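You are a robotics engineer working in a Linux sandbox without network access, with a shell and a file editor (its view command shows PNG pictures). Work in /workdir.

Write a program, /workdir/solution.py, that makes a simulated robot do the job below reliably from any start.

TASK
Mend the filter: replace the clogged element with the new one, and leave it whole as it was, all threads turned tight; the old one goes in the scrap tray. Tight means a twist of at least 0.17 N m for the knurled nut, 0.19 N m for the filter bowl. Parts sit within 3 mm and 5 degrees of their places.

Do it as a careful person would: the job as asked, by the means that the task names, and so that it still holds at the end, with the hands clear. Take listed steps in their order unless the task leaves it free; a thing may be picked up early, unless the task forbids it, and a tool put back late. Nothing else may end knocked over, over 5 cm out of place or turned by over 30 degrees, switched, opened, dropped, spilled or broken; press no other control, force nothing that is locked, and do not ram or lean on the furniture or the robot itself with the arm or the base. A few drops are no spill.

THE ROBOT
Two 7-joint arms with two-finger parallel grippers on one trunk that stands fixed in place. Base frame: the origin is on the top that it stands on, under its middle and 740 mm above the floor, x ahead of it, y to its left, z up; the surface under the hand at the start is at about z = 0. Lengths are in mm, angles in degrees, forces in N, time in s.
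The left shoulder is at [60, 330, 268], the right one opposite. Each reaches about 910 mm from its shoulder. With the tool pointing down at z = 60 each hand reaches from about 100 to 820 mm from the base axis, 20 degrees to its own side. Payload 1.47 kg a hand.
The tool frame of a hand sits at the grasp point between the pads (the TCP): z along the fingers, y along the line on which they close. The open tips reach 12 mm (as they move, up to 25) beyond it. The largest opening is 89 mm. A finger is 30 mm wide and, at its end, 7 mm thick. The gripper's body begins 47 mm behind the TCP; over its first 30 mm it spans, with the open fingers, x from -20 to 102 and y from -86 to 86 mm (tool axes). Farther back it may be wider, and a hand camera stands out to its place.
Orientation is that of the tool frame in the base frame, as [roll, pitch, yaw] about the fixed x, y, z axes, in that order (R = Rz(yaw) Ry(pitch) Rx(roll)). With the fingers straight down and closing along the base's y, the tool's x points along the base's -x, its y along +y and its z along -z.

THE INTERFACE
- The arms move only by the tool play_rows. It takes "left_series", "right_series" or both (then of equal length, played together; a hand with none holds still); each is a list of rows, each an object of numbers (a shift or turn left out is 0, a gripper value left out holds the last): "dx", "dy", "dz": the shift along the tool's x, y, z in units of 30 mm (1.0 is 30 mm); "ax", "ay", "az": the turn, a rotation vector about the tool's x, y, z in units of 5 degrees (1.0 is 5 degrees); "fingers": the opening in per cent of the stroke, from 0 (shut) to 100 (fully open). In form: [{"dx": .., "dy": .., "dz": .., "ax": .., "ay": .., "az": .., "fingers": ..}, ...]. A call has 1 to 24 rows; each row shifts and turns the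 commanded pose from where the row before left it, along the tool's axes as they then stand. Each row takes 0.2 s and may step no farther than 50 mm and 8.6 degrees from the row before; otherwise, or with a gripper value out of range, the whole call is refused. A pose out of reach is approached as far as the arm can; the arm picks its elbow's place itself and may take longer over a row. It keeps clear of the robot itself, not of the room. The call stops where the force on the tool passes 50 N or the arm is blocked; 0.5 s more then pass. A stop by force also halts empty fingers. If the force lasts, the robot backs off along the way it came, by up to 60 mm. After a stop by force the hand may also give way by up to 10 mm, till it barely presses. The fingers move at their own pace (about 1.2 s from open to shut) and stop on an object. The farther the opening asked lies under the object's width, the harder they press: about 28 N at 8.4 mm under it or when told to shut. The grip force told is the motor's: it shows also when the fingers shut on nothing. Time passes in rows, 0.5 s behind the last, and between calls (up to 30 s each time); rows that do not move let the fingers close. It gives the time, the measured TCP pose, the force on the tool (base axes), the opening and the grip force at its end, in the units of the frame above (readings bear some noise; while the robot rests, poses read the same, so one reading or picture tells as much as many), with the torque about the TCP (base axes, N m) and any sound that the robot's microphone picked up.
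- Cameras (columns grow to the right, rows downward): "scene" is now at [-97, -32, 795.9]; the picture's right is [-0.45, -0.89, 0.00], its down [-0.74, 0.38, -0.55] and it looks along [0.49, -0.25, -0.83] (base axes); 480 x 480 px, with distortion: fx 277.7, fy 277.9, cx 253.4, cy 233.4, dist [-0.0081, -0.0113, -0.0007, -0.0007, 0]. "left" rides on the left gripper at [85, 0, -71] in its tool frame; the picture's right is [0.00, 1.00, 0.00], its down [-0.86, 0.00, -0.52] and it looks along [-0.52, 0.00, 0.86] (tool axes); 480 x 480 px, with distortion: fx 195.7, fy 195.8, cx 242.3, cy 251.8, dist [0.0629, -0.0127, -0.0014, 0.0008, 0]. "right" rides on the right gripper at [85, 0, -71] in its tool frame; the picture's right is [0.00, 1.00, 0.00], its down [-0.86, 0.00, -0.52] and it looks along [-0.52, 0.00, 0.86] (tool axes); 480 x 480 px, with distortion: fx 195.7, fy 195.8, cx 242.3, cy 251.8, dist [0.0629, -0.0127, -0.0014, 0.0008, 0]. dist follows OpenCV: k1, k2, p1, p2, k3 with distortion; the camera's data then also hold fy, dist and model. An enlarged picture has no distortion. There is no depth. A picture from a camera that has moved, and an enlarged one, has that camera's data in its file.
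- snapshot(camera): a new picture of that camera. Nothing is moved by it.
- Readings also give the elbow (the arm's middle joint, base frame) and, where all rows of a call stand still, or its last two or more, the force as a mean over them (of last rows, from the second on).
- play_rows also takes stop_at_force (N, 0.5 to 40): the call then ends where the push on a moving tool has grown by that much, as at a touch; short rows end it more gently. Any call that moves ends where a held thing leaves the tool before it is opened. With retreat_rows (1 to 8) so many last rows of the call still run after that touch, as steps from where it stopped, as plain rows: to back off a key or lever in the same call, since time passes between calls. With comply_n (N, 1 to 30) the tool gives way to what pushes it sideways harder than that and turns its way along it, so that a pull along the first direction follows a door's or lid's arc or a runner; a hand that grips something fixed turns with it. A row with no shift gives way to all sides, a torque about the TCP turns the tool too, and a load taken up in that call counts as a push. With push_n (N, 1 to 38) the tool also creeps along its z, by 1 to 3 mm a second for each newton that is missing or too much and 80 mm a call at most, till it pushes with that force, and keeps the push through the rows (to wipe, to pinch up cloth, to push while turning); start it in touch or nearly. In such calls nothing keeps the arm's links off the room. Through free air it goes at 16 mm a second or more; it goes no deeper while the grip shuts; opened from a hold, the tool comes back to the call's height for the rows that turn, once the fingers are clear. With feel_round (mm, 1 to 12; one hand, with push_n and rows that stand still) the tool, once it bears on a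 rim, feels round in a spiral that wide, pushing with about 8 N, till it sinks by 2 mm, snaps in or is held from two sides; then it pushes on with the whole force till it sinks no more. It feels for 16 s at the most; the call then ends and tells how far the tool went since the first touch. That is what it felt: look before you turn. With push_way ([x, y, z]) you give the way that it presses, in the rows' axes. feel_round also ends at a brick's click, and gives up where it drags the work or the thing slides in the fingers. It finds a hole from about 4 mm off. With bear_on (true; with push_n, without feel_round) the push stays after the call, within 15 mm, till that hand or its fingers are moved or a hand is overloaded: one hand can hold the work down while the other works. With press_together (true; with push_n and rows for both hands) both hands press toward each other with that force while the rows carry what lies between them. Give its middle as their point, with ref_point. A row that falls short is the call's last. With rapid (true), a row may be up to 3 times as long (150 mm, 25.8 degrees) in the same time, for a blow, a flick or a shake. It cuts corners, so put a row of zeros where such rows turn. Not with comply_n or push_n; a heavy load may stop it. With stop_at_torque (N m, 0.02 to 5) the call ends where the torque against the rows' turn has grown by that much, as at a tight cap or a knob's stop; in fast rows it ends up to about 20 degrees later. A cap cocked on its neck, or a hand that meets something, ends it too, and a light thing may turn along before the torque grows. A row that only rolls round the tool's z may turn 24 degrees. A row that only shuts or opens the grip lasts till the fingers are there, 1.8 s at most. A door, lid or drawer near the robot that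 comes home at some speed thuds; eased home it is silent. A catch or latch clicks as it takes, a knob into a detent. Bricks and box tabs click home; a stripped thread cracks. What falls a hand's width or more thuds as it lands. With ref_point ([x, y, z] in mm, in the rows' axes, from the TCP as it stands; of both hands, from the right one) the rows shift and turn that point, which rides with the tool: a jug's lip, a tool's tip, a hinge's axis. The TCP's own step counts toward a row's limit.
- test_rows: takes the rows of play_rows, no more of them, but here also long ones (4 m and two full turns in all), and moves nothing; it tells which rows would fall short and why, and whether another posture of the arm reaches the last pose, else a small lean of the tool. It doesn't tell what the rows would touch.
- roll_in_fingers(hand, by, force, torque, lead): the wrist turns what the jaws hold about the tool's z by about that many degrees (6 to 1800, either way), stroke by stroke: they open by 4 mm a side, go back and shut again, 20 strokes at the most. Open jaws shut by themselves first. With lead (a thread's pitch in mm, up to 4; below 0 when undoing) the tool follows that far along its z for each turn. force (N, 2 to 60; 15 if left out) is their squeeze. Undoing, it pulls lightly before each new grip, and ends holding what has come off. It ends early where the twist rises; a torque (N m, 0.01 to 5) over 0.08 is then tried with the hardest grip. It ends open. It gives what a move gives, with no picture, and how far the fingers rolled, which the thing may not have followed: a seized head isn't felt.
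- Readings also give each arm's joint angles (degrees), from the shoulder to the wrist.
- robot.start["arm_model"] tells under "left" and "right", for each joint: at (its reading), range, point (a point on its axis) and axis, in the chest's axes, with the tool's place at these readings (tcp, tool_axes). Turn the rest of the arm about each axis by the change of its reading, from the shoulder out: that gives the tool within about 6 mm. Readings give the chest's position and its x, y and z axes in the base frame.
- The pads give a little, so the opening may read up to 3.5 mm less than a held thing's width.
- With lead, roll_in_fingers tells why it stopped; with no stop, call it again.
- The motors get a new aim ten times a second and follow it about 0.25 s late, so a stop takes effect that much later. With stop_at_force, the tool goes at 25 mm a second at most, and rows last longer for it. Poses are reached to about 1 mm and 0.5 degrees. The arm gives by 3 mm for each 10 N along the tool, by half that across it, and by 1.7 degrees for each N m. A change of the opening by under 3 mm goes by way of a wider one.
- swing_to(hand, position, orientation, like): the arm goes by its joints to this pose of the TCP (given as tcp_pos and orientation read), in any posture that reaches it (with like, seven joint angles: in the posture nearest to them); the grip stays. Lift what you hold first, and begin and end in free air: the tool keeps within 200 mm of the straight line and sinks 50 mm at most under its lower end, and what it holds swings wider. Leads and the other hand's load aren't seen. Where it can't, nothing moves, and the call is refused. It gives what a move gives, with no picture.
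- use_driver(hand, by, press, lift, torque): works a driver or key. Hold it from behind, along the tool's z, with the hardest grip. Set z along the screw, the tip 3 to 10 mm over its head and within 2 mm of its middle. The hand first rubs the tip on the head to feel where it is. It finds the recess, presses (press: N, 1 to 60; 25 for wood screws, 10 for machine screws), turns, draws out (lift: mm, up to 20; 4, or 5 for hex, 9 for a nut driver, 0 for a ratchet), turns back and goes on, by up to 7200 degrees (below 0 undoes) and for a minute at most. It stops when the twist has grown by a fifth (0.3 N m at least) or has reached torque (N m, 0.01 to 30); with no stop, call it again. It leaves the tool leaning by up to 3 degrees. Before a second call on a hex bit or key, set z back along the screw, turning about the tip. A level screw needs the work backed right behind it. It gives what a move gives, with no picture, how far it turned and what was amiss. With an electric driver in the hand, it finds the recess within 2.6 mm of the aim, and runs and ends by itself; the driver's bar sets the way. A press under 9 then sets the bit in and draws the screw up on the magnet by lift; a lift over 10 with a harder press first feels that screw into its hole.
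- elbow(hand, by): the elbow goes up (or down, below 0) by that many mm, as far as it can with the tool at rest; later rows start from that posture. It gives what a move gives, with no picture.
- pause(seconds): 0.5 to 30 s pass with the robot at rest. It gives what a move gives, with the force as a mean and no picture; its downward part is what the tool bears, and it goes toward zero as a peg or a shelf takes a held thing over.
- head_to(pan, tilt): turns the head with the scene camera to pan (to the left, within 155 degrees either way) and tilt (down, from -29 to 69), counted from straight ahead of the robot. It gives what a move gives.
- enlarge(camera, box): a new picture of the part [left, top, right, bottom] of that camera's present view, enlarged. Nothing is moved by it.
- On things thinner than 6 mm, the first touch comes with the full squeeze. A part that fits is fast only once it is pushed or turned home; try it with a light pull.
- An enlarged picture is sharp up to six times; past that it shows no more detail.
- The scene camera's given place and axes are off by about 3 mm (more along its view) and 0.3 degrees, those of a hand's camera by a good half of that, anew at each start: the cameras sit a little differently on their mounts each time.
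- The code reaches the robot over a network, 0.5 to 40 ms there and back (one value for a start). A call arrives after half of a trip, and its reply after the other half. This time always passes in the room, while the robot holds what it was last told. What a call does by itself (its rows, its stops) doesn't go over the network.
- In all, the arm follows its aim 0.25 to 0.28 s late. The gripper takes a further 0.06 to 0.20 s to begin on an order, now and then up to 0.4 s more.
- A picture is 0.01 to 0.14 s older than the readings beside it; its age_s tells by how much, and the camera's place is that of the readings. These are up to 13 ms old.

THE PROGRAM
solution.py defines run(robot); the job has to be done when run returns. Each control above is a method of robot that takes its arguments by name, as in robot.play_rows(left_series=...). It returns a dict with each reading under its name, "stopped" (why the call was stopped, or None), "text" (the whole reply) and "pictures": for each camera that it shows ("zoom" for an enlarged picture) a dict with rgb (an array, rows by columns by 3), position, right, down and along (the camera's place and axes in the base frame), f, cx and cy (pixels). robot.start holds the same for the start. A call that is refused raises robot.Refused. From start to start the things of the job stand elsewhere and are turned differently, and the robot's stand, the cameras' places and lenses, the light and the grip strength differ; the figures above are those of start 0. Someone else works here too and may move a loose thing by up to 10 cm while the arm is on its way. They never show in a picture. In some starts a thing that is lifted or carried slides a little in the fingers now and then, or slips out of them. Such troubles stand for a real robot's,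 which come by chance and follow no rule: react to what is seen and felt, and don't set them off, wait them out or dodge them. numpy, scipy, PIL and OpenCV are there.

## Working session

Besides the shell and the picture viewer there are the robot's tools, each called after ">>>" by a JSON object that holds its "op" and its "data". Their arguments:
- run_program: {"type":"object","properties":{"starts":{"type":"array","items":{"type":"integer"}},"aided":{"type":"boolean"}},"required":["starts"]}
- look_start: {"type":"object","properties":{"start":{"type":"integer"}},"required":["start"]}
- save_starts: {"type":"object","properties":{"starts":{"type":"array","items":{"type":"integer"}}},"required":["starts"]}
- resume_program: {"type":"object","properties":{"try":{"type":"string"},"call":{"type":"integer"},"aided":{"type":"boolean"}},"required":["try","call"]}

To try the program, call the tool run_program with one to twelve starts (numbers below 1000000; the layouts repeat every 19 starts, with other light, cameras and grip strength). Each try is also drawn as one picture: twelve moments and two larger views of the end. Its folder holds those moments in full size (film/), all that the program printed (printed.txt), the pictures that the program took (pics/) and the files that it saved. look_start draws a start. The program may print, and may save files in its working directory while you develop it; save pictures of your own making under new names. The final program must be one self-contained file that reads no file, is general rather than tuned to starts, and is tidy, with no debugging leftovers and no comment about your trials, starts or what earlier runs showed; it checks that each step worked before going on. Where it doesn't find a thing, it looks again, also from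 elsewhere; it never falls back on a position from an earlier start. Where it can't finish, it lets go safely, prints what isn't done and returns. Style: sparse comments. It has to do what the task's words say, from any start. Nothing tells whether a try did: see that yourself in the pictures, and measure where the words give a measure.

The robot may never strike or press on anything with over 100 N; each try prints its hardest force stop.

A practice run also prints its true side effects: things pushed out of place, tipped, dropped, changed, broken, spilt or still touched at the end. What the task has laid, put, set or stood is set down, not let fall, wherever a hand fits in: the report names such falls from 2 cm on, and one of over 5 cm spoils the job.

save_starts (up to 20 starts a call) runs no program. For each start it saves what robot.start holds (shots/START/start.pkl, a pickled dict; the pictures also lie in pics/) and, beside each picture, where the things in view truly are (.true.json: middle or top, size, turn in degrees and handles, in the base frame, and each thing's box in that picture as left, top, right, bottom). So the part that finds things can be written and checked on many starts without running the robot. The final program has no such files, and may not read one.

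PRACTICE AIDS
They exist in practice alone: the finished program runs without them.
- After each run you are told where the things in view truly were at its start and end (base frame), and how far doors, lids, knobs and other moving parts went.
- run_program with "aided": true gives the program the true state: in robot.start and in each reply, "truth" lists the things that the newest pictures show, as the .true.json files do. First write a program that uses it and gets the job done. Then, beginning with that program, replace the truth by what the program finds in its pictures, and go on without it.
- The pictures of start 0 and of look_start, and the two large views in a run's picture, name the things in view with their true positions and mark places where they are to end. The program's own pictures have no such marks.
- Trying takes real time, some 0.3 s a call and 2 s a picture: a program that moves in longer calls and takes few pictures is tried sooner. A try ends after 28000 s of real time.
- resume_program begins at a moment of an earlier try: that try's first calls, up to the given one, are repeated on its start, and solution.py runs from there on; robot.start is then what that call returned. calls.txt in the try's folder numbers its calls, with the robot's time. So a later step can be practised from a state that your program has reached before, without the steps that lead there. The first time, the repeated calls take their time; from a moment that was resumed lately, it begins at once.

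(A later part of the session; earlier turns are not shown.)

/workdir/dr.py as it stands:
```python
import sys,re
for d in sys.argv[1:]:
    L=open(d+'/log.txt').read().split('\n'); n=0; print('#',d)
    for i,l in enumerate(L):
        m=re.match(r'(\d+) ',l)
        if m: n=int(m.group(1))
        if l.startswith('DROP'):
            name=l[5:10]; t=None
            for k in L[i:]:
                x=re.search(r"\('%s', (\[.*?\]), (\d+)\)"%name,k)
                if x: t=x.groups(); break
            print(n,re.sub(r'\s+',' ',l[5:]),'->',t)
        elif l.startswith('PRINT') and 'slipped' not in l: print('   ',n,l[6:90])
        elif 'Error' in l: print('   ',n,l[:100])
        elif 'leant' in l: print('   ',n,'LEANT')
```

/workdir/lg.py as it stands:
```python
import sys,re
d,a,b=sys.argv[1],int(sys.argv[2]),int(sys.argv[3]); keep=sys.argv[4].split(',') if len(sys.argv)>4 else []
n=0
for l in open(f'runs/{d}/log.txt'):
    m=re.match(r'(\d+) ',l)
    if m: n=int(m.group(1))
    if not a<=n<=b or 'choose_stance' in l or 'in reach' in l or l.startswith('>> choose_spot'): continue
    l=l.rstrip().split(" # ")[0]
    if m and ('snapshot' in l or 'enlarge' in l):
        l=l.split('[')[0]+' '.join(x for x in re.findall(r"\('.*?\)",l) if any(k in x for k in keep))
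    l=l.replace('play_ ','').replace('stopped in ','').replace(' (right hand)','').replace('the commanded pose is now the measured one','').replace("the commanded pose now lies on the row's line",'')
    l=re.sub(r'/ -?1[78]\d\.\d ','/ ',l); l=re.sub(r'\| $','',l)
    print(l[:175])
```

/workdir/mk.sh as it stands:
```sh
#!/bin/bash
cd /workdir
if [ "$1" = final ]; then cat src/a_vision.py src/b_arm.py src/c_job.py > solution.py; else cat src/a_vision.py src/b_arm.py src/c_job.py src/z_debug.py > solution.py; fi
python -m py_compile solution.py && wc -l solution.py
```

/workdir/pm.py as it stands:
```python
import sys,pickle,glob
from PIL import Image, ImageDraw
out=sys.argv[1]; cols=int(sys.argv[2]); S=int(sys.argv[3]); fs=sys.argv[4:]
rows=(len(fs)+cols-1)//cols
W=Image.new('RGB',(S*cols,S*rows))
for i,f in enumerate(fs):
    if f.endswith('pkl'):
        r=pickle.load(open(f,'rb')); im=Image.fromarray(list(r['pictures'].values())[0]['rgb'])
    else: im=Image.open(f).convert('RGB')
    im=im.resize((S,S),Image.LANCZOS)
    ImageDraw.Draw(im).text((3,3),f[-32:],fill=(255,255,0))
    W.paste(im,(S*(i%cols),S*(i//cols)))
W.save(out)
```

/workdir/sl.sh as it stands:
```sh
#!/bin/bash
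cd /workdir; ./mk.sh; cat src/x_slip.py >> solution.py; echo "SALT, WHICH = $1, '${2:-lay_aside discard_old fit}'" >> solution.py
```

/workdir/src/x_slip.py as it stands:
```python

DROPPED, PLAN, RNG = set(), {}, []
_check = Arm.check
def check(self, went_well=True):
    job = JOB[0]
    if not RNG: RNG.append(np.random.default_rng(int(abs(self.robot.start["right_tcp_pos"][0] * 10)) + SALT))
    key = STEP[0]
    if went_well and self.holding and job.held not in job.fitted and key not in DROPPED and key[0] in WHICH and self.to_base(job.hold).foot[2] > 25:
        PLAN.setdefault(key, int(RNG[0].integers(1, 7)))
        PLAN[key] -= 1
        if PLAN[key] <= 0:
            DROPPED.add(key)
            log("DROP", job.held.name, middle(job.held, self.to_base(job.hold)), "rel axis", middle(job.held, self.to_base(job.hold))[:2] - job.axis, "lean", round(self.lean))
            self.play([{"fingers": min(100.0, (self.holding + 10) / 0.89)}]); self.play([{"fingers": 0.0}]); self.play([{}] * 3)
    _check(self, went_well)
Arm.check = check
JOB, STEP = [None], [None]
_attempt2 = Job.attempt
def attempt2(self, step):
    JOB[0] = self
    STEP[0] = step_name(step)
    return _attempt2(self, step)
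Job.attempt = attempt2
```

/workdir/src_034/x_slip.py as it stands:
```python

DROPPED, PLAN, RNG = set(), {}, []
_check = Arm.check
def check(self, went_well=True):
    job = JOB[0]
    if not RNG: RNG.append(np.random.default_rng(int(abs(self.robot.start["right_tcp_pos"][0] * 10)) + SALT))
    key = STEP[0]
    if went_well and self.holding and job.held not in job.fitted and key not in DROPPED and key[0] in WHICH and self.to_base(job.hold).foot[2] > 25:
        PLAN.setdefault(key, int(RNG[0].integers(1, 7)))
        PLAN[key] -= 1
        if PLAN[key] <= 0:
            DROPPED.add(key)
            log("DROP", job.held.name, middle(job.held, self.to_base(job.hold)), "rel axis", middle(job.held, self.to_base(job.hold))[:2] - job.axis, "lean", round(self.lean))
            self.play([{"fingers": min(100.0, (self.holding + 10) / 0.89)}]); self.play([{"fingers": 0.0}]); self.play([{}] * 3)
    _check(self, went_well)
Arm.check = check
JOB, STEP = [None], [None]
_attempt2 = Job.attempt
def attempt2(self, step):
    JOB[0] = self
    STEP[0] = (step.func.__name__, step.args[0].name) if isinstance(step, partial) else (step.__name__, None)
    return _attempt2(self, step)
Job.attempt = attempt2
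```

```bash
cd /workdir && python lg.py 038_start193 192 212 "blue" | cut -c1-170; python lg.py 023_start7 192 201 "blue" | cut -c1-170; for r in 037_start8; do grep -n -B4 "slipped" runs/$r/log.txt | sed 's/ #.*//' | cut -c1-190 | sed -n 1,60p | grep -v ">>\|fit\|enlarge" | tail -28; done
```

```text
192 swing 263.2 0 341.8 -138.3 146.5 / 0.0 29.1 F 0.1 0.7 0.6 Tz 0.0 o 59.0 0.0 J1 -22.7 el -238.1 
193 swing 264.2 0 333.8 -206.2 146.3 / -0.1 14.3 F -1.0 -0.1 0.9 Tz 0.03 o 59.0 0.1 J1 -21.9 el -237.8 
   stance w 10 lean 0 cost 107 open 59.0
>> grip blue end disc
195 266.3 8 334.7 -204.9 109.4 / 0.0 14.5 F 1.3 0.1 0.2 Tz 0.01 o 59.0 0.0 J1 -23.0 el -243.0 
196 267.9 1 334.7 -204.9 109.5 / 0.0 14.5 F -0.1 0.4 0.3 Tz 0.01 o 35.6 28.3 J1 -23.0 el -242.2 
   hold [-0.6  0.  25.5] -0.0
>> measure_hold
197 enlarge ('blue ', [335.0, -205.0, 89.0], 0)
   fit blue end disc [ 334.7 -205.2   88.6] [ -1.   0. 100.] 0.77
   hold [-0.6  0.  25.5] -0.0 mid [ 334.2 -205.1   88.5] True
198 269.2 3 334.0 -205.8 136.9 / 0.0 14.5 F -0.7 0.7 -1.2 Tz 0.03 o 35.6 0.1 J1 -21.5 el -240.8 
199 270.3 1 334.2 -205.7 137.2 / 0.0 14.5 F -0.4 0.0 0.0 Tz 0.03 o 46.3 0.0 J1 -21.5 el -240.8 
PRINT Trying again: the part slipped out of the fingers.
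== STEP ('lay_aside', 'blue end disc') at call 199
>> locate blue end disc
>> find_on_rod blue end disc
200 271.1 1 334.3 -205.4 146.1 / 0.0 14.5 F -0.6 -0.1 0.5 Tz 0.0 o 46.3 0.2 J1 -21.2 el -239.8 
201 272.4 1 334.5 -205.4 146.3 / 0.0 14.5 F -0.6 0.2 0.0 Tz -0.01 o 88.7 0.1 J1 -21.2 el -239.8 
202 swing 273.3 0 334.3 -205.4 170.0 / -0.1 14.5 F 0.1 0.0 -0.9 Tz -0.02 o 88.7 0.0 J1 -19.3 el -245.7 
203 enlarge ('blue ', [335.0, -204.0, 89.0], 0)
   fit blue end disc [ 334.1 -204.9   88. ] [  0.   0. 100.] 0.88
   find_on_rod -> True
>> take_off blue end disc
>> approach blue end disc
204 275.3 1 334.4 -205.4 169.7 / 0.0 14.5 F -0.3 -0.2 -0.6 Tz 0.0 o 58.7 0.1 J1 -19.4 el -243.5 
205 swing 276.2 0 334.8 -205.1 146.1 / 0.0 14.5 F 0.4 0.3 -0.9 Tz 0.0 o 58.7 0.2 J1 -23.7 el -230.1 
   stance w 10 lean 0 cost 107 open 59.0
>> grip blue end disc
207 278.4 8 334.2 -205.6 109.3 / 0.0 14.5 F -0.8 0.1 -0.4 Tz 0.0 o 58.7 0.1 J1 -24.7 el -237.0 
208 279.7 1 334.2 -205.6 109.2 / 0.0 14.5 F -0.1 -0.7 -0.1 Tz 0.03 o 35.6 27.7 J1 -24.7 el -234.3 
   hold [ 0.1 -0.  25.2] -0.0
>> measure_hold
209 enlarge ('blue ', [335.0, -205.0, 89.0], 0)
   fit blue end disc [ 335.1 -205.8   88.7] [ -1.   0. 100.] 0.8
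   hold [ 0.1 -0.  25.2] -0.0 mid [ 334.3 -205.6   88.5] True
210 281.0 3 333.6 -206.0 137.3 / 0.0 14.5 F -0.1 -0.1 -0.5 Tz 0.01 o 35.6 27.4 J1 -23.9 el -230.7 
>> park
   choose_spot -> [374.3   4.5   0. ]
211 283.7 1 333.5 -206.1 147.1 / 0.0 14.5 F 0.8 -0.3 -0.1 Tz 0.0 o 35.6 27.9 J1 -23.4 el -232.4 
212 swing 284.9 0 344.8 -103.5 147.5 / -0.1 5.8 F 0.1 0.4 0.8 Tz 0.01 o 35.6 27.4 J1 -29.4 el -221.5 
192 swing 269.0 0 326.9 -87.7 148.5 / -0.3 9.4 F 0.6 0.1 -0.6 Tz 0.02 o 36.8 27.8 J1 -25.2 el -224.0 
193 swing 271.1 0 359.5 -16.0 148.8 / -0.2 -9.4 F -0.1 -0.6 -0.3 Tz -0.02 o 36.8 27.4 J1 -45.6 el -187.9 
194 snapshot ('blue ', [360.0, -16.0, 127.0], 0)
>> approach
195 swing 273.8 0 414.1 -25.8 148.9 / -0.2 50.6 F -0.2 0.7 0.2 Tz 0.0 o 36.8 27.9 J1 -63.3 el -184.1 
   stance w -10 lean 0
>> set_down
>> measure_hold
197 enlarge ('blue ', [415.0, -25.0, 127.0], 0)
   fit blue end disc [414.1 -24.6 126.6] [ -1.  -1. 100.] 0.9
   hold [ 0.9  0.  26.7] -0.0 mid [414.7 -25.1 126.7] True
198 277.9 19 411.8 -25.5 77.0 / -0.2 50.5 F 0.2 -0.3 1.0 Tz 0.01 o 0.0 22.7 J1 -73.5 el -150.9 | row 17: the held thing left the tool; 
199 279.4 1 411.8 -25.6 76.8 / -0.2 50.5 F 0.1 0.3 0.5 Tz -0.01 o 47.4 0.0 J1 -73.5 el -150.9 
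PRINT Trying again: the part slipped out of the fingers.
== STEP ('lay_aside', 'blue end disc') at call 199
>> locate blue end disc
200 280.9 4 411.5 -27.7 145.4 / -0.2 50.5 F -0.2 -1.2 -0.7 Tz 0.02 o 47.4 0.0 J1 -62.6 el -184.4 
201 282.2 1 411.5 -27.6 145.3 / -0.2 50.5 F -0.3 0.8 0.1 Tz -0.02 o 88.7 0.0 J1 -62.7 el -184.4 
294-195 play_ 266.5 1 334.3 -155.9 138.8 / -179.9 0.1 119.4 F -0.6 -0.4 -0.9 Tz -0.01 o 0.0 22.7 J1 8.4 el -322.3 | 
295-196 play_ 267.6 3 334.4 -155.9 138.9 / -179.9 0.1 119.4 F 1.2 0.0 0.4 Tz -0.02 o 0.0 22.9 J1 8.4 el -322.3 | 
296-197 play_ 269.0 1 334.4 -155.9 138.9 / -179.9 0.1 119.4 F -0.2 -1.0 0.6 Tz -0.01 o 34.7 0.0 J1 8.4 el -322.3 | 
297:PRINT Trying again: the part slipped out of the fingers.
--
319-208 play_ 282.8 1 335.5 -155.3 127.5 / -180.0 0.0 -72.5 F -0.6 1.1 0.4 Tz -0.02 o 24.8 27.9 J1 -30.6 el -202.7 | 
320-209 play_ 285.1 9 335.0 -155.6 127.4 / 179.8 0.0 119.7 F 0.9 0.6 -0.6 Tz -0.01 o 24.8 27.7 J1 5.2 el -309.7 | 
321-210 play_ 286.2 3 334.8 -155.6 134.0 / 179.8 0.0 119.5 F 0.3 -1.2 -0.4 Tz 0.03 o 24.8 0.2 J1 5.3 el -310.8 | 
322-211 play_ 287.3 1 335.1 -155.4 134.1 / 179.7 0.0 119.5 F 0.1 0.5 -0.5 Tz -0.02 o 35.2 0.0 J1 5.3 el -314.5 | 
323:PRINT Trying again: the part slipped out of the fingers.
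--
359-   choose_spot -> [324.9 -15.5   0. ]
360-233 play_ 316.5 1 335.5 -155.2 150.7 / 180.0 -0.1 119.5 F 0.1 0.1 0.0 Tz 0.02 o 24.8 27.8 J1 6.5 el -312.9 | 
361-234 swing 318.4 0 311.7 -83.7 150.9 / 179.9 -0.1 59.7 F -0.5 -0.1 0.2 Tz 0.02 o 6.7 1.2 J1 -13.1 el -258.7 |  heard: thud
362-235 play_ 319.8 1 311.7 -83.7 150.8 / 179.9 -0.1 59.7 F -0.5 -0.4 0.3 Tz 0.01 o 34.7 0.0 J1 -13.1 el -258.7 | 
363:PRINT Trying again: the part slipped out of the fingers.
--
398-   choose_spot -> [324.9 -15.5   0. ]
399-249 play_ 339.2 2 305.8 -76.1 47.9 / 179.9 0.2 -34.2 F -0.3 0.3 -0.8 Tz 0.01 o 24.8 28.1 J1 -41.6 el -202.3 | 
400-250 swing 340.3 0 305.7 -76.5 98.4 / -180.0 0.0 -34.2 F 0.0 0.2 -0.4 Tz 0.06 o 2.6 1.3 J1 -28.7 el -213.8 | 
401-251 play_ 341.6 1 305.6 -76.0 98.9 / -180.0 0.0 -34.2 F 0.2 0.1 0.3 Tz 0.03 o 34.6 0.1 J1 -28.7 el -213.8 | 
402:PRINT Trying again: the part slipped out of the fingers.
--
440-   choose_spot -> [324.9 -15.5   0. ]
441-268 play_ 365.4 2 304.1 -80.3 48.9 / -180.0 0.0 145.6 F -0.2 0.8 -0.4 Tz -0.04 o 24.2 28.3 J1 -5.3 el -291.8 | 
442-269 swing 366.5 0 303.8 -81.4 98.9 / -179.9 -0.1 145.5 F -0.4 0.9 0.0 Tz 0.02 o 18.2 1.5 J1 -9.1 el -278.1 | 
443-270 play_ 367.9 1 304.1 -81.5 98.8 / -179.9 -0.1 145.4 F -0.5 -0.7 0.2 Tz 0.02 o 35.2 0.0 J1 -9.1 el -276.7 | 
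444:PRINT Trying again: the part slipped out of the fingers.
```

```bash
cd /workdir && ./sl.sh 3
```

```text
1374 solution.py
```

>>> {"op": "run_program", "data": {"starts": [194,195,198,200], "aided": true}}

```text
start 194: the program ran to its end; ended at 1049 s after 730 calls; force stops 0; side effects: filter old was dropped, not set down; picture: runs/039_start194/film.png
truly, at the start (base frame, mm): new element middle [264.0, -64.0, 25.0], turned -146.0 degrees; blue end disc middle [335.0, -205.0, 89.0], turned -90.0 degrees; knurled nut middle [335.0, -205.0, 101.0], turned -90.0 degrees; filter bowl middle [335.0, -205.0, 77.0], turned -90.0 degrees; clogged element middle [335.0, -205.0, 59.0], turned -90.0 degrees; scrap tray top [325.0, -395.0, 4.0], turned -90.0 degrees; scrap tray middle [325.0, -395.0, 15.0], turned -90.0 degrees; leaflet middle [511.0, -258.0, 133.0], turned -88.0 degrees; yellow plug middle [367.0, 199.0, 6.0], turned -180.0 degrees
truly, at the end (base frame, mm): new element middle [336.0, -205.0, 59.0], turned -178.0 degrees; blue end disc middle [335.0, -205.0, 88.0], turned 141.0 degrees; knurled nut middle [335.0, -205.0, 100.0], turned 133.0 degrees; filter bowl middle [335.0, -205.0, 77.0], turned -6.0 degrees; clogged element middle [342.0, -378.0, 22.0], turned -90.0 degrees; scrap tray top [325.0, -395.0, 4.0], turned -90.0 degrees; leaflet middle [511.0, -258.0, 133.0], turned -88.0 degrees; scrap tray middle [325.0, -395.0, 15.0], turned -90.0 degrees; blue plug middle [331.0, 299.0, 7.0], turned -180.0 degrees; wiring chart middle [624.0, 465.0, 133.0], turned -90.0 degrees; yellow plug middle [367.0, 199.0, 6.0], turned -180.0 degrees; purple plug middle [296.0, 251.0, 7.0], turned -180.0 degrees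; red plug middle [262.0, 281.0, 6.0], turned 180.0 degrees
retries 14 ['The filter is mended.'] t 1049.0 n 730 el -339.9 cpu 109

start 195: the program ran to its end; ended at 690 s after 486 calls; force stops 0; side effects: none; picture: runs/039_start195/film.png
truly, at the start (base frame, mm): new element middle [192.0, -104.0, 25.0], turned -103.0 degrees; blue end disc middle [285.0, -155.0, 89.0], turned -90.0 degrees; knurled nut middle [285.0, -155.0, 101.0], turned -90.0 degrees; filter bowl middle [285.0, -155.0, 77.0], turned -90.0 degrees; clogged element middle [285.0, -155.0, 59.0], turned -90.0 degrees; scrap tray top [275.0, -345.0, 4.0], turned -90.0 degrees; leaflet middle [516.0, -230.0, 133.0], turned -102.0 degrees; scrap tray middle [275.0, -345.0, 15.0], turned -90.0 degrees; yellow plug middle [317.0, 249.0, 6.0], turned -180.0 degrees
truly, at the end (base frame, mm): new element middle [192.0, -104.0, 25.0], turned -103.0 degrees; blue end disc middle [285.0, -155.0, 89.0], turned -90.0 degrees; knurled nut middle [304.0, -100.0, 8.0], turned -21.0 degrees; filter bowl middle [276.0, 74.0, 43.0], turned 167.0 degrees; clogged element middle [285.0, -155.0, 59.0], turned -90.0 degrees; scrap tray top [275.0, -345.0, 4.0], turned -90.0 degrees; leaflet middle [516.0, -230.0, 133.0], turned -102.0 degrees; scrap tray middle [275.0, -345.0, 15.0], turned -90.0 degrees; yellow plug middle [317.0, 249.0, 6.0], turned -180.0 degrees; wiring chart middle [574.0, 515.0, 133.0], turned -90.0 degrees; blue plug middle [281.0, 349.0, 7.0], turned -180.0 degrees
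retries 14 ['Stopped: too many tries. Not done: take off the knurled nut; take off the blue end disc; put the clogged element in the scrap tray'] t 689.8 n 486 el -387.8 cpu 98

start 198: the program ran to its end; ended at 1211 s after 847 calls; force stops 0; side effects: none; picture: runs/039_start198/film.png
truly, at the start (base frame, mm): new element middle [376.0, -77.0, 25.0], turned 7.0 degrees; blue end disc middle [335.0, -155.0, 89.0], turned -90.0 degrees; knurled nut middle [335.0, -155.0, 101.0], turned -90.0 degrees; filter bowl middle [335.0, -155.0, 77.0], turned -90.0 degrees; clogged element middle [335.0, -155.0, 59.0], turned -90.0 degrees; scrap tray top [325.0, -345.0, 4.0], turned -90.0 degrees; scrap tray middle [325.0, -345.0, 15.0], turned -90.0 degrees; leaflet middle [577.0, -97.0, 133.0], turned -89.0 degrees
truly, at the end (base frame, mm): new element middle [335.0, -155.0, 59.0], turned -11.0 degrees; blue end disc middle [335.0, -155.0, 88.0], turned -89.0 degrees; knurled nut middle [335.0, -155.0, 100.0], turned 8.0 degrees; filter bowl middle [206.0, 34.0, 28.0], turned -132.0 degrees; clogged element middle [327.0, -344.0, 29.0], turned -122.0 degrees; scrap tray top [325.0, -345.0, 4.0], turned -90.0 degrees; green plug middle [227.0, 271.0, 6.0], turned 180.0 degrees; yellow plug middle [367.0, 249.0, 6.0], turned -180.0 degrees; purple plug middle [296.0, 301.0, 7.0], turned -180.0 degrees; red plug middle [262.0, 331.0, 6.0], turned 180.0 degrees; blue plug middle [331.0, 349.0, 7.0], turned -180.0 degrees; leaflet middle [577.0, -97.0, 133.0], turned -89.0 degrees
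retries 10 ["Stopped: the filter bowl can't be stood up. Not done: fit the filter bowl."] t 1211.4 n 847 el -374.5 cpu 128

start 200: the program ran to its end; ended at 1092 s after 759 calls; force stops 0; side effects: none; picture: runs/039_start200/film.png
truly, at the start (base frame, mm): new element middle [191.0, 5.0, 25.0], turned -139.0 degrees; blue end disc middle [285.0, -155.0, 89.0], turned -90.0 degrees; knurled nut middle [285.0, -155.0, 101.0], turned -90.0 degrees; filter bowl middle [285.0, -155.0, 77.0], turned -90.0 degrees; clogged element middle [285.0, -155.0, 59.0], turned -90.0 degrees; scrap tray top [275.0, -345.0, 4.0], turned -90.0 degrees; leaflet middle [540.0, -142.0, 133.0], turned -92.0 degrees; scrap tray middle [275.0, -345.0, 15.0], turned -90.0 degrees; yellow plug middle [317.0, 249.0, 6.0], turned -180.0 degrees
truly, at the end (base frame, mm): new element middle [285.0, -156.0, 59.0], turned -167.0 degrees; blue end disc middle [285.0, -156.0, 88.0], turned -138.0 degrees; knurled nut middle [285.0, -155.0, 100.0], turned 169.0 degrees; filter bowl middle [285.0, -155.0, 77.0], turned 90.0 degrees; clogged element middle [280.0, -345.0, 29.0], turned -133.0 degrees; scrap tray top [275.0, -345.0, 4.0], turned -90.0 degrees; leaflet middle [540.0, -142.0, 133.0], turned -92.0 degrees; scrap tray middle [275.0, -345.0, 15.0], turned -90.0 degrees; wiring chart middle [574.0, 515.0, 133.0], turned -90.0 degrees; yellow plug middle [317.0, 249.0, 6.0], turned -180.0 degrees; blue plug middle [281.0, 349.0, 7.0], turned -180.0 degrees; purple plug middle [246.0, 301.0, 7.0], turned -180.0 degrees
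retries 9 ['The filter is mended.'] t 1092.5 n 759 el -378.4 cpu 136
```

```bash
cd /workdir; python dr.py runs/039_* | uniq -f1 -c | cut -c1-170; cat sk.py
```

```text
      1 # runs/039_start194
      1 72 filter bowl [ 334.8 -205.4 175.3] rel axis [-0.3 -0.2] lean 0 -> ('[335.0, -205.0, 83.0]', '0')
      1 219 knurled nut [118.5 -63.3 129.6] rel axis [-216.6 141.9] lean 0 -> ('[117.0, -62.0, 8.0]', '0')
      1 266 blue end disc [146.2 5. 126.5] rel axis [-189. 210.2] lean 0 -> ('[147.0, 3.0, 5.0]', '0')
      1 314 clogged element [ 293.7 -384.2 244.7] rel axis [ -41.4 -179. ] lean 0 -> ('[342.0, -378.0, 22.0]', '90')
      5     327 Trying again: the clogged element isn't where it was.
      1 393 new element [264.8 -63.6 102. ] rel axis [-70.4 141.5] lean 0 -> ('[264.0, -64.0, 25.0]', '0')
      1 450 blue end disc [ 334.7 -204.5 126.4] rel axis [-0.4 0.7] lean 0 -> ('[335.0, -205.0, 89.0]', '0')
      1 497 knurled nut [ 336. -205.8 129.5] rel axis [ 0.9 -0.6] lean 0 -> ('[335.0, -205.0, 107.0]', '0')
      1 653 filter bowl [ 334.9 -205.4 191. ] rel axis [-0.3 -0.2] lean 0 -> ('[335.0, -205.0, 83.0]', '0')
      1     728 The filter is mended.
      1 # runs/039_start195
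      1 76 filter bowl [185. 55.3 191.2] rel axis [-99.7 211. ] lean 0 -> ('[157.0, 85.0, 29.0]', '91')
      1     126 Trying again: the filter bowl isn't where it was.
      1 323 knurled nut [304.6 -99.7 129.3] rel axis [19.9 56. ] lean 0 -> ('[304.0, -100.0, 8.0]', '0')
      5     339 Trying again: the hand met something at the knurled nut.
      1     412 Trying again: the knurled nut isn't where it was.
      3     426 Trying again: the hand met something at the knurled nut.
      1     468 Trying again: the knurled nut isn't where it was.
      1     482 Trying again: the hand met something at the knurled nut.
      1     482 Stopped: too many tries. Not done: take off the knurled nut; take off the blue end d
      1 # runs/039_start198
      1 74 filter bowl [ 335.1 -154.6 191.1] rel axis [0.2 0.2] lean 0 -> ('[335.0, -155.0, 83.0]', '0')
      1 211 knurled nut [334.9 -4.5 129.4] rel axis [ 0.1 150.2] lean 0 -> ('[337.0, -6.0, 8.0]', '0')
      1 254 blue end disc [ 335.5 -154.3 116.8] rel axis [0.6 0.4] lean 0 -> ('[335.0, -155.0, 89.0]', '0')
      1 301 clogged element [ 325.7 -344.2 57.7] rel axis [ -9.2 -189.5] lean 0 -> ('[325.0, -344.0, 29.0]', '0')
      1 355 new element [375.8 -76.6 102. ] rel axis [40.9 78.1] lean 0 -> ('[375.0, -76.0, 25.0]', '0')
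      1 415 blue end disc [ 335. -154.8 117.5] rel axis [ 0.2 -0.1] lean 0 -> ('[335.0, -155.0, 89.0]', '0')
      1 461 knurled nut [333.9 -5. 79. ] rel axis [ -1. 149.8] lean 0 -> ('[331.0, -3.0, 8.0]', '0')
      1 587 filter bowl [290. -53.1 191.1] rel axis [-44.8 101.7] lean 0 -> ('[235.0, -55.0, 29.0]', '91')
      2     606 Trying again: the filter bowl isn't where it was.
      1     828 Stopped: the filter bowl can't be stood up. Not done: fit the filter bowl.
      1 # runs/039_start200
      1 75 filter bowl [252.1 -10.2 191. ] rel axis [-33.1 144.4] lean 0 -> ('[291.0, -17.0, 29.0]', '91')
      1     120 Trying again: the filter bowl isn't where it was.
      1 316 knurled nut [374.7 -44.5 127.7] rel axis [ 89.5 110.1] lean 2 -> ('[375.0, -45.0, 8.0]', '0')
      1 359 blue end disc [ 285.4 -155.2 126.2] rel axis [ 0.3 -0.6] lean 0 -> ('[285.0, -155.0, 89.0]', '0')
      1 401 clogged element [ 285.2 -153.1 155.7] rel axis [0.1 1.5] lean 10 -> ('[286.0, -155.0, 59.0]', '0')
      1 457 new element [ 284.3 -154.8 136.6] rel axis [-0.9 -0.2] lean 0 -> ('[284.0, -155.0, 59.0]', '0')
      1 505 blue end disc [174.5 117. 126.2] rel axis [-110.7 271.6] lean 0 -> ('[178.0, 111.0, 5.0]', '180')
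      1 562 knurled nut [ 284.9 -154.6 129.4] rel axis [-0.3 -0. ] lean 0 -> ('[285.0, -155.0, 107.0]', '0')
      1 705 filter bowl [ 285.1 -153.6 105.4] rel axis [-0.1 1. ] lean 0 -> ('[285.0, -155.0, 83.0]', '0')
      1     757 The filter is mended.
import sys,re
d,a,b=sys.argv[1],int(sys.argv[2]),int(sys.argv[3]); key=sys.argv[4]; n=0; last=''; out=[]
for l in open(f'runs/{d}/log.txt'):
    m=re.match(r'(\d+) ',l)
    if m: n=int(m.group(1))
    if not a<=n<=b: continue
    l=re.sub(r'\s+',' ',l.strip())
    if m and ('snapshot' in l or 'enlarge' in l):
        x=re.search(r"\('%s\w*\s*', (\[.*?\]), (\d+)\)"%key,l); t=x and x[1].replace('.0','')+x[2]
        out.append(f"{n}{'S' if 'snap' in l else 'E'}"+(t if t and t!=last else '')); last=t or last
    elif m:
        s=l.split('|')[1].split('#')[0].strip() if '|' in l else l[:40]
        if s and 'in reach' not in l and 'stops so' not in s[:10]: out.append(f"{n}!{re.sub(r'stopped|.right hand.:|the ','',s)[:38]}")
    elif l.startswith(('PRINT','DROP')): out.append('\n'+l[:70]+'\n')
    elif l.startswith('>>'):
        if l.split()[1] in ('locate','pick_up','park','put_on','take_off','set_down','find_on_rod'): out.append('<'+l.split()[1]+'>')
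    elif l.startswith(('stance','choose_spot')): out.append('('+l.replace('choose_spot -> ','spot').replace('stance ','')+')')
print(' '.join(out))
```

```bash
cd /workdir && python sk.py 039_start198 587 830 filte | cut -c1-2600; echo; python sk.py 039_start195 323 380 knurl | cut -c1-900; echo; python sk.py 039_start194 314 345 clogg | cut -c1-900
```

```text
DROP filter bowl [290. -53.1 191.1] rel axis [-44.8 101.7] lean 0
 588!heard: thud 
PRINT Trying again: the part slipped out of the fingers.
 <locate> 595S[235, -55, 29]91 596E <pick_up> (w -122 lean 40 cost 270 open 78.0) 606E 
PRINT Trying again: the filter bowl isn't where it was.
 <locate> 613S 614E <pick_up> (w 57 lean 0 cost 500 open 78.0) 620E 624E[235, -54, 29]91 <park> (spot[204.9 35.2 0. ]) 630S[118, 6, 177]91 (w -70 lean 0 cost 16 open 74.0) <set_down> 634E[205, 34, 177]91 636E[205, 35, 59]91 637! in row 22  force on tool changed by a 638E[205, 35, 29]91 <locate> 646S[206, 35, 29]91 647E <pick_up> (w 109 lean 40 cost 23 open 78.0) 654E 
PRINT Trying again: the filter bowl isn't where it was.
 <locate> 663S 664E <pick_up> (w -70 lean 0 cost 500 open 78.0) 669E 673E[206, 36, 29]91 <park> (spot[204.9 35.2 0. ]) 679S[117, 6, 177]91 (w -70 lean 0 cost 16 open 74.0) <set_down> 683E[206, 35, 177]91 685E[206, 35, 59]91 686! in row 22  force on tool changed by a 687E[206, 34, 29]91 <locate> 694S[209, 37, 29]91 695E <pick_up> (w -70 lean 0 cost 500 open 78.0) 700E 704E[209, 37, 28]91 <park> (spot[204.9 35.2 0. ]) 710S[117, 6, 176]91 (w -70 lean 0 cost 16 open 74.0) <set_down> 714E[206, 35, 176]91 716E[205, 34, 58]91 717! in row 23  force on tool changed by a 718E[206, 34, 28]91 <locate> 725S[205, 34, 29]91 726E <pick_up> (w -70 lean 0 cost 500 open 78.0) 731E 735E[205, 34, 28]91 <park> (spot[204.9 35.2 0. ]) 741S[117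, 6, 176]91 (w -70 lean 0 cost 16 open 74.0) <set_down> 745E[205, 34, 176]91 747E[205, 35, 58]91 748! in row 22  force on tool changed by a 749E[206, 34, 28]91 <locate> 756S[206, 34, 29]91 757E <pick_up> (w -70 lean 0 cost 500 open 78.0) 762E 766E[206, 35, 28]91 <park> (spot[204.9 35.2 0. ]) 772S[118, 6, 176]91 (w -70 lean 0 cost 16 open 74.0) <set_down> 776E[207, 34, 176]91 778E[206, 33, 58]91 779! in row 23  force on tool changed by a 780E[206, 34, 28]91 <locate> 787S[206, 34, 29]91 788E <pick_up> (w -70 lean 0 cost 500 open 78.0) 793E 797E[207, 35, 28]91 <park> (spot[204.9 35.2 0. ]) 803S[118, 6, 176]90 (w -70 lean 0 cost 16 open 74.0) <set_down> 807E[206, 35, 176]91 809E[205, 34, 58]91 810! in row 22  force on tool changed by a 811E[205, 35, 28]91 <locate> 818S[206, 35, 28]91 819E <pick_up> (w -70 lean 0 cost 500 open 78.0) 824E 828E 
PRINT Stopped: the filter bowl can't be stood up. Not done: fit the fi
 <park> (spot[204.9 35.2 0. ])


DROP knurled nut [304.6 -99.7 129.3] rel axis [19.9 56. ] lean 0
 324!heard: thud 
PRINT Trying again: the part slipped out of the fingers.
 <locate> 330S[304, -100, 8]0 331E <pick_up> (w -40 lean 10 cost 4220 open 46.8) 337E 339! in row 6  force on tool changed by as 
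PRINT Trying again: the hand met something at the knurled nut.
 <locate> 345S 346E <pick_up> (w 130 lean 0 cost 4851 open 46.8) 352E 354! in row 6  force on tool changed by as 
PRINT Trying again: the hand met something at the knurled nut.
 <locate> 361S 362E <pick_up> (w -40 lean 10 cost 6233 open 46.8) 367E 369! in row 7  force on tool changed by as 
PRINT Trying again: the hand met something at the knurled nut.
 <locate> 376S 377E <pick_up>


DROP clogged element [ 293.7 -384.2 244.7] rel axis [ -41.4 -179. ] le
 315!heard: thud 
PRINT Trying again: the part slipped out of the fingers.
 <locate> 321S[342, -378, 22]90 322E <pick_up> (w -10 lean 0 cost 1581 open 47.0) 327E 
PRINT Trying again: the clogged element isn't where it was.
 <locate> 332S 333E <pick_up> (w -10 lean 0 cost 3515 open 47.0) 338E 
PRINT Trying again: the clogged element isn't where it was.
 <locate> 343S 344E <pick_up>
```

```bash
cd /workdir && python pm.py /tmp/m.png 4 300 runs/039_start198/p0{596,606,647,654}.pkl runs/039_start195/p0{331,337}.pkl runs/039_start194/p0{322,327}.pkl; for x in "198 606" "198 654" "195 126" "200 120" "194 327" "194 338"; do set -- $x; grep -A1 "^$2 enlarge" runs/039_start$1/log.txt | tail -1; grep -B14 "^$2 enlarge" runs/039_start$1/log.txt | grep " / " | tail -1 | cut -c1-80;  done; python lg.py 039_start195 336 340 | cut -c1-200
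```

```text
   fit filter bowl [234.4 -54.6  28. ] [-100.   -1.    0.] 0.75
605 play_ 851.5 11 227.2 -54.6 99.7 / -179.7 40.0 -179.1 F 0.5 0.7 0.5 Tz 0.0 o 
   fit filter bowl [205.4  35.4  28. ] [ 75. -66.   0.] 0.66
653 play_ 924.0 11 210.8 31.1 99.5 / 179.7 39.8 -41.8 F 0.9 0.1 -0.1 Tz -0.06 o 
   fit filter bowl [271.9  75.3  28. ] [-67.  74.   0.] 0.77
125 play_ 181.1 11 267.1 80.0 100.6 / 179.9 40.2 131.8 F -0.4 0.5 0.4 Tz -0.02 o
   fit filter bowl [179.1   1.8  28. ] [-96.  27.   0.] 0.35
119 play_ 166.5 9 179.2 2.5 102.9 / -180.0 0.0 164.6 F 0.2 0.4 -0.2 Tz 0.0 o 77.
   fit clogged element [ 346.3 -378.1   22. ] [100.  -0.   0.] 0.42
326 play_ 458.3 13 341.5 -377.7 85.1 / -179.9 -0.2 0.5 F -0.5 0.7 0.3 Tz -0.01 o
   fit clogged element [ 346.2 -378.1   22. ] [100.  -0.   0.] 0.41
337 play_ 474.5 13 341.8 -377.9 85.7 / -179.9 0.2 0.2 F 0.2 0.9 -0.4 Tz 0.01 o 4
336 483.4 17 303.3 -99.5 65.3 / 10.1 83.3 F 0.2 -0.1 -0.4 Tz -0.05 o 46.3 0.0 J1 -30.0 el -266.7 
337 enlarge 
   fit knurled nut [ 303.8 -101.     7.5] [  0.   0. 100.] 0.87
338 484.3 1 303.6 -99.4 65.4 / 10.0 83.3 F 0.2 0.1 0.0 Tz 0.02 o 46.3 0.2 J1 -29.9 el -266.7 
>> grip knurled nut
339 486.1 8 304.1 -98.2 43.8 / 10.1 83.4 F -0.2 -0.5 0.2 Tz 0.02 o 46.3 0.4 J1 -56.0 el -258.3 | row 6: the force on the tool changed by as much as was asked; , as far along a
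PRINT Trying again: the hand met something at the knurled nut.
== STEP ('lay_aside', 'knurled nut') at call 339
>> locate knurled nut
340 487.0 2 304.2 -98.9 63.2 / 9.9 83.3 F -1.0 0.0 -0.4 Tz 0.0 o 46.3 0.1 J1 -52.1 el -338.3 
```

View /tmp/m.png

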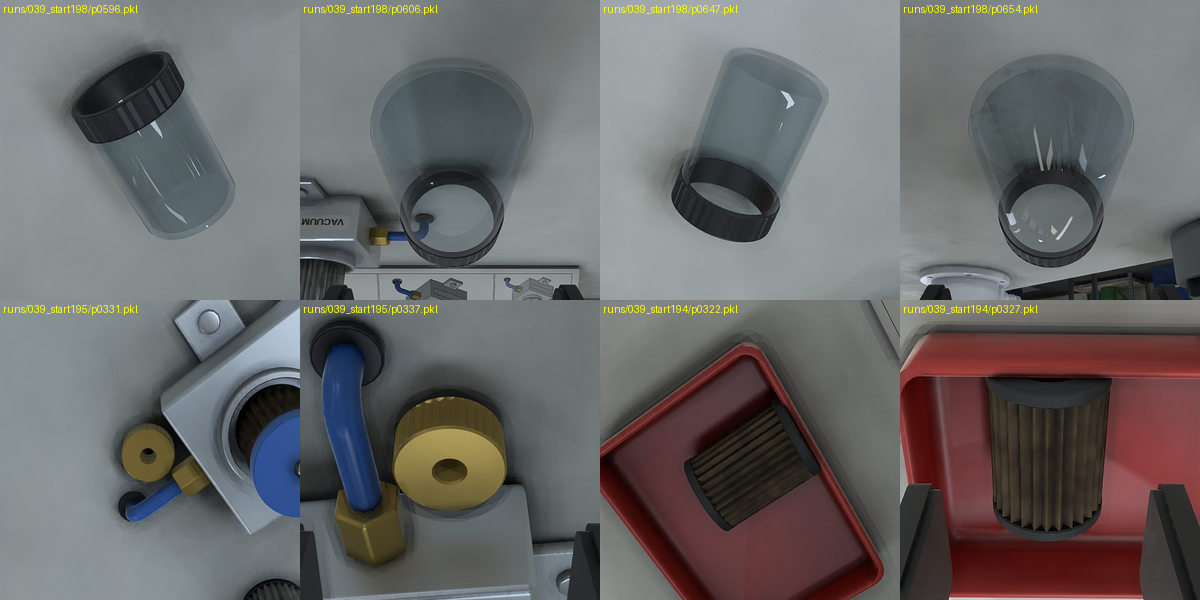

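```bash
cd /workdir && python sk.py 039_start195 76 240 filte | cut -c1-2300; echo; python sk.py 039_start200 75 230 filte | cut -c1-2000
```

```text
DROP filter bowl [185. 55.3 191.2] rel axis [-99.7 211. ] lean 0
 77!heard: thud 
PRINT Trying again: the part slipped out of the fingers.
 <locate> 83S[157, 85, 29]91 84E <pick_up> (w -55 lean 0 cost 541 open 78.0) 90E 94E[156, 85, 28]91 <park> (spot[274.7 74.3 0. ]) 100S[187, 56, 176]91 (w -70 lean 0 cost 16 open 74.0) <set_down> 104E[273, 76, 176]91 106E[273, 76, 58]91 107! in row 23  force on tool changed by a 108E[273, 76, 28]91 <locate> 116S[273, 76, 29]91 117E <pick_up> (w -69 lean 40 cost 115 open 78.0) 126E 
PRINT Trying again: the filter bowl isn't where it was.
 <locate> 132S 133E <pick_up> (w 110 lean 0 cost 533 open 78.0) 139E 143E[272, 75, 28]91 <park> (spot[214.7 64.3 0. ]) 149S[128, 35, 175]91 (w -70 lean 0 cost 16 open 74.0) <set_down> 153E[215, 64, 176]91 155E[215, 64, 58]91 156! in row 22  force on tool changed by a 157E[215, 64, 28]91 <locate> 165S 166E <pick_up> (w 109 lean 40 cost 12 open 78.0) 173E 177E[214, 63, 28]91 <park> (spot[274.7 74.3 0. ]) 185S[184, 55, 196]51 (w 0 lean -50 cost 2 open 74.0) <set_down> 192E[275, 75, 202]1 195E[275, 76, 73]1 196! in row 21  force on tool changed by a 197E[275, 75, 43]1 <locate> 207S[275, 74, 43]0 208E <pick_up> (w 10 lean 0 cost 2 open 78.0) 213E 217E <park> (spot[274.7 74.3 0. ]) 222S[186, 55, 191]0 (w 10 lean 0 cost 1 open 74.0) <set_down> 225E[275, 75, 192]0 227E[275, 74, 73]0 228! in row 23  force on tool changed by a 229E[276, 75, 43]0 <take_off> (w 105 lean 0 cost 378 open 46.8)


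DROP filter bowl [252.1 -10.2 191. ] rel axis [-33.1 144.4] lean 0
 76!heard: thud 
PRINT Trying again: the part slipped out of the fingers.
 <locate> 82S[291, -17, 29]91 83E 84E 85E 86E 89S 90E <pick_up> (w 63 lean 40 cost 648 open 78.0) 98E 102E[291, -16, 28]91 <park> (spot[295.2 75.4 0. ]) 
PRINT Trying again: the part slipped out of the fingers.
 <locate> 113S[245, -17, 29]91 114E <pick_up> (w -94 lean 0 cost 579 open 78.0) 120E 
PRINT Trying again: the filter bowl isn't where it was.
 <locate> 125S 126E 127E 128E 129E 131S 132E 133E 134E 136S 137E 138E 139E 140E 144S 145E 146E 147E 148E 151S 152E 153E 154E <pick_up> (w 74 lean 40 cost 14 open 78.0) 161E 165E[245, -18, 28]91 <park> (spot[295.2 75.4 0. ]) 173S[206, 60, 198]51 (w -10 lean -50 cost 4 open 74.0) <set_down> 179E[295, 75, 203]1 182E[295, 74, 74]1 183! in row 23  force on tool changed by a 184E[296, 76, 43]1 <locate> 194S[296, 76, 43]0 195E <pick_up> (w 10 lean 0 cost 4 open 78.0) 200E 204E[297, 75, 43]0 <park> (spot[295.2 75.4 0. ]) 209S[204, 59, 163]0 (w 10 lean 0 cost 3 open 74.0) <set_down> 212E[295, 75, 163]1 213E 216E[295, 76, 75]0 217! in row 22  force on tool changed by a 218E[295, 74, 43]0 <take_off> (w 105 lean 0 cost 378 open 46.8)
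```

```bash
cd /workdir && python lg.py 039_start200 99 107 filte | cut -c1-150; python lg.py 039_start200 203 218 filte | cut -c1-140 | grep -v "^>>"; python pm.py /tmp/m.png 4 300 runs/039_start200/p0{082,083,113,114,125,126,131,132}.pkl
```

```text
99 138.9 1 298.6 -18.3 100.2 / 40.0 -11.0 F -0.5 -0.4 0.1 Tz -0.01 o 78.0 0.0 J1 -84.0 el -131.4 
>> grip filter bowl
100 142.0 13 299.8 -17.5 36.3 / 40.0 -11.0 F 0.9 0.0 -0.6 Tz 0.0 o 78.0 0.1 J1 -88.9 el -101.7 
101 144.1 1 298.8 -17.0 36.6 / 40.0 -10.9 F 0.1 0.4 1.1 Tz 0.02 o 54.3 27.7 J1 -88.7 el -101.4 
   hold [-33.4   0.   39.3] -50.0
>> measure_hold
102 enlarge ('filte', [291.0, -16.0, 28.0], 91)
   fit filter bowl [291.8 -15.1  27.4] [ 98. -19.  -1.] 0.77
   hold [-33.4   0.   39.3] -50.0 mid [291.1 -15.5  28. ] True
>> park
   choose_spot -> [295.2  75.4   0. ]
103 146.1 2 298.2 -19.0 55.7 / 40.0 -10.9 F 0.9 1.0 -0.6 Tz -0.03 o 54.3 27.3 J1 -87.0 el -110.2 
104 swing 147.1 0 298.3 -17.7 107.8 / 40.0 -11.0 F 0.3 0.4 -0.8 Tz 0.01 o 51.0 1.4 J1 -85.1 el -145.1 
105 148.2 1 298.3 -17.7 107.7 / 40.0 -11.0 F 0.3 -0.3 0.4 Tz -0.01 o 65.6 0.1 J1 -85.2 el -145.1 
PRINT Trying again: the part slipped out of the fingers.
== STEP ('lay_aside', 'filter bowl') at call 105
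>> locate filter bowl
106 149.2 2 299.1 -18.1 127.6 / 39.9 -11.0 F -0.2 -0.1 0.0 Tz 0.01 o 65.6 0.2 J1 -83.6 el -153.0 
107 swing 150.1 0 297.9 -18.3 150.3 / 39.9 -11.0 F -0.2 0.7 0.0 Tz -0.01 o 65.6 0.0 J1 -79.7 el -154.5 
203 274.4 1 298.2 76.2 69.1 / -0.1 49.7 F 0.0 -0.8 0.4 Tz -0.02 o 56.1 27.3 J1 -55.8 el -147.8 
   hold [-0.5 -0.  69.1] -0.1
204 enlarge ('filte', [297.0, 75.0, 43.0], 0)
   fit filter bowl [297.6  75.9  41.2] [  1.   1. 100.] 0.67
   hold [-0.5 -0.  69.1] -0.1 mid [297.9  75.9  43. ] True
   choose_spot -> [295.2  75.4   0. ]
205 277.2 2 298.1 76.2 90.3 / -0.1 49.7 F 0.2 -0.5 -1.2 Tz 0.04 o 55.9 9.4 J1 -53.0 el -160.7 
206 swing 278.3 0 296.2 77.4 153.5 / -0.1 49.8 F 0.7 -0.5 -1.1 Tz 0.01 o 55.4 16.0 J1 -44.3 el -187.1 
207 swing 279.4 0 296.9 77.1 217.3 / -0.1 49.7 F -0.1 -0.2 -1.5 Tz 0.01 o 55.4 26.0 J1 -37.5 el -204.0 
208 swing 281.2 0 206.0 59.5 216.9 / 0.2 9.8 F 0.3 -0.4 -0.4 Tz 0.01 o 55.4 25.5 J1 -8.1 el -262.8 
209 snapshot ('filte', [204.0, 59.0, 163.0], 0)
210 swing 284.9 0 295.6 76.2 217.2 / -0.2 50.0 F -0.1 0.5 -0.7 Tz -0.03 o 55.4 26.3 J1 -36.9 el -207.6 
   stance w 10 lean 0 cost 3 open 74.0
212 enlarge ('filte', [295.0, 75.0, 163.0], 1)
   fit filter bowl [297.9  75.6 189.3] [ -0.  -0. 100.] 0.2
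213 enlarge ('filte', [295.0, 75.0, 163.0], 1)
   fit filter bowl [294.9  75.3 161.3] [ -1.  -1. 100.] 0.74
   fit filter bowl [294.8  75.3 161.2] [ -1.  -1. 100.] 0.74
   hold [-0.3  0.  97.1] 1.1 mid [294.9  75.5 163. ] True
214 287.6 1 297.2 77.2 217.3 / 0.9 49.9 F 0.7 0.4 -0.4 Tz 0.01 o 55.4 26.0 J1 -39.4 el -202.9 
215 291.9 19 296.5 77.5 128.2 / 0.9 49.9 F -0.7 0.2 -0.3 Tz -0.01 o 55.4 26.1 J1 -48.8 el -173.9 
216 enlarge ('filte', [295.0, 76.0, 75.0], 0)
   fit filter bowl [295.   76.1  72.7] [  1.   0. 100.] 0.78
   hold [-0.3  0.  97.1] 1.1 mid [295.1  76.   74.1] True
217 297.2 24 295.9 75.9 97.0 / 0.9 49.9 F -0.6 0.2 -0.6 Tz -0.03 o 55.4 25.9 J1 -52.4 el -161.3 | row 22: the force on the tool changed by a
218 enlarge ('filte', [295.0, 74.0, 43.0], 0)
   fit filter bowl [294.7  74.7  41.4] [  1.   0. 100.] 0.7
   hold [-0.3  0.  97.1] 1.1 mid [294.5  74.4  42.9] True
```

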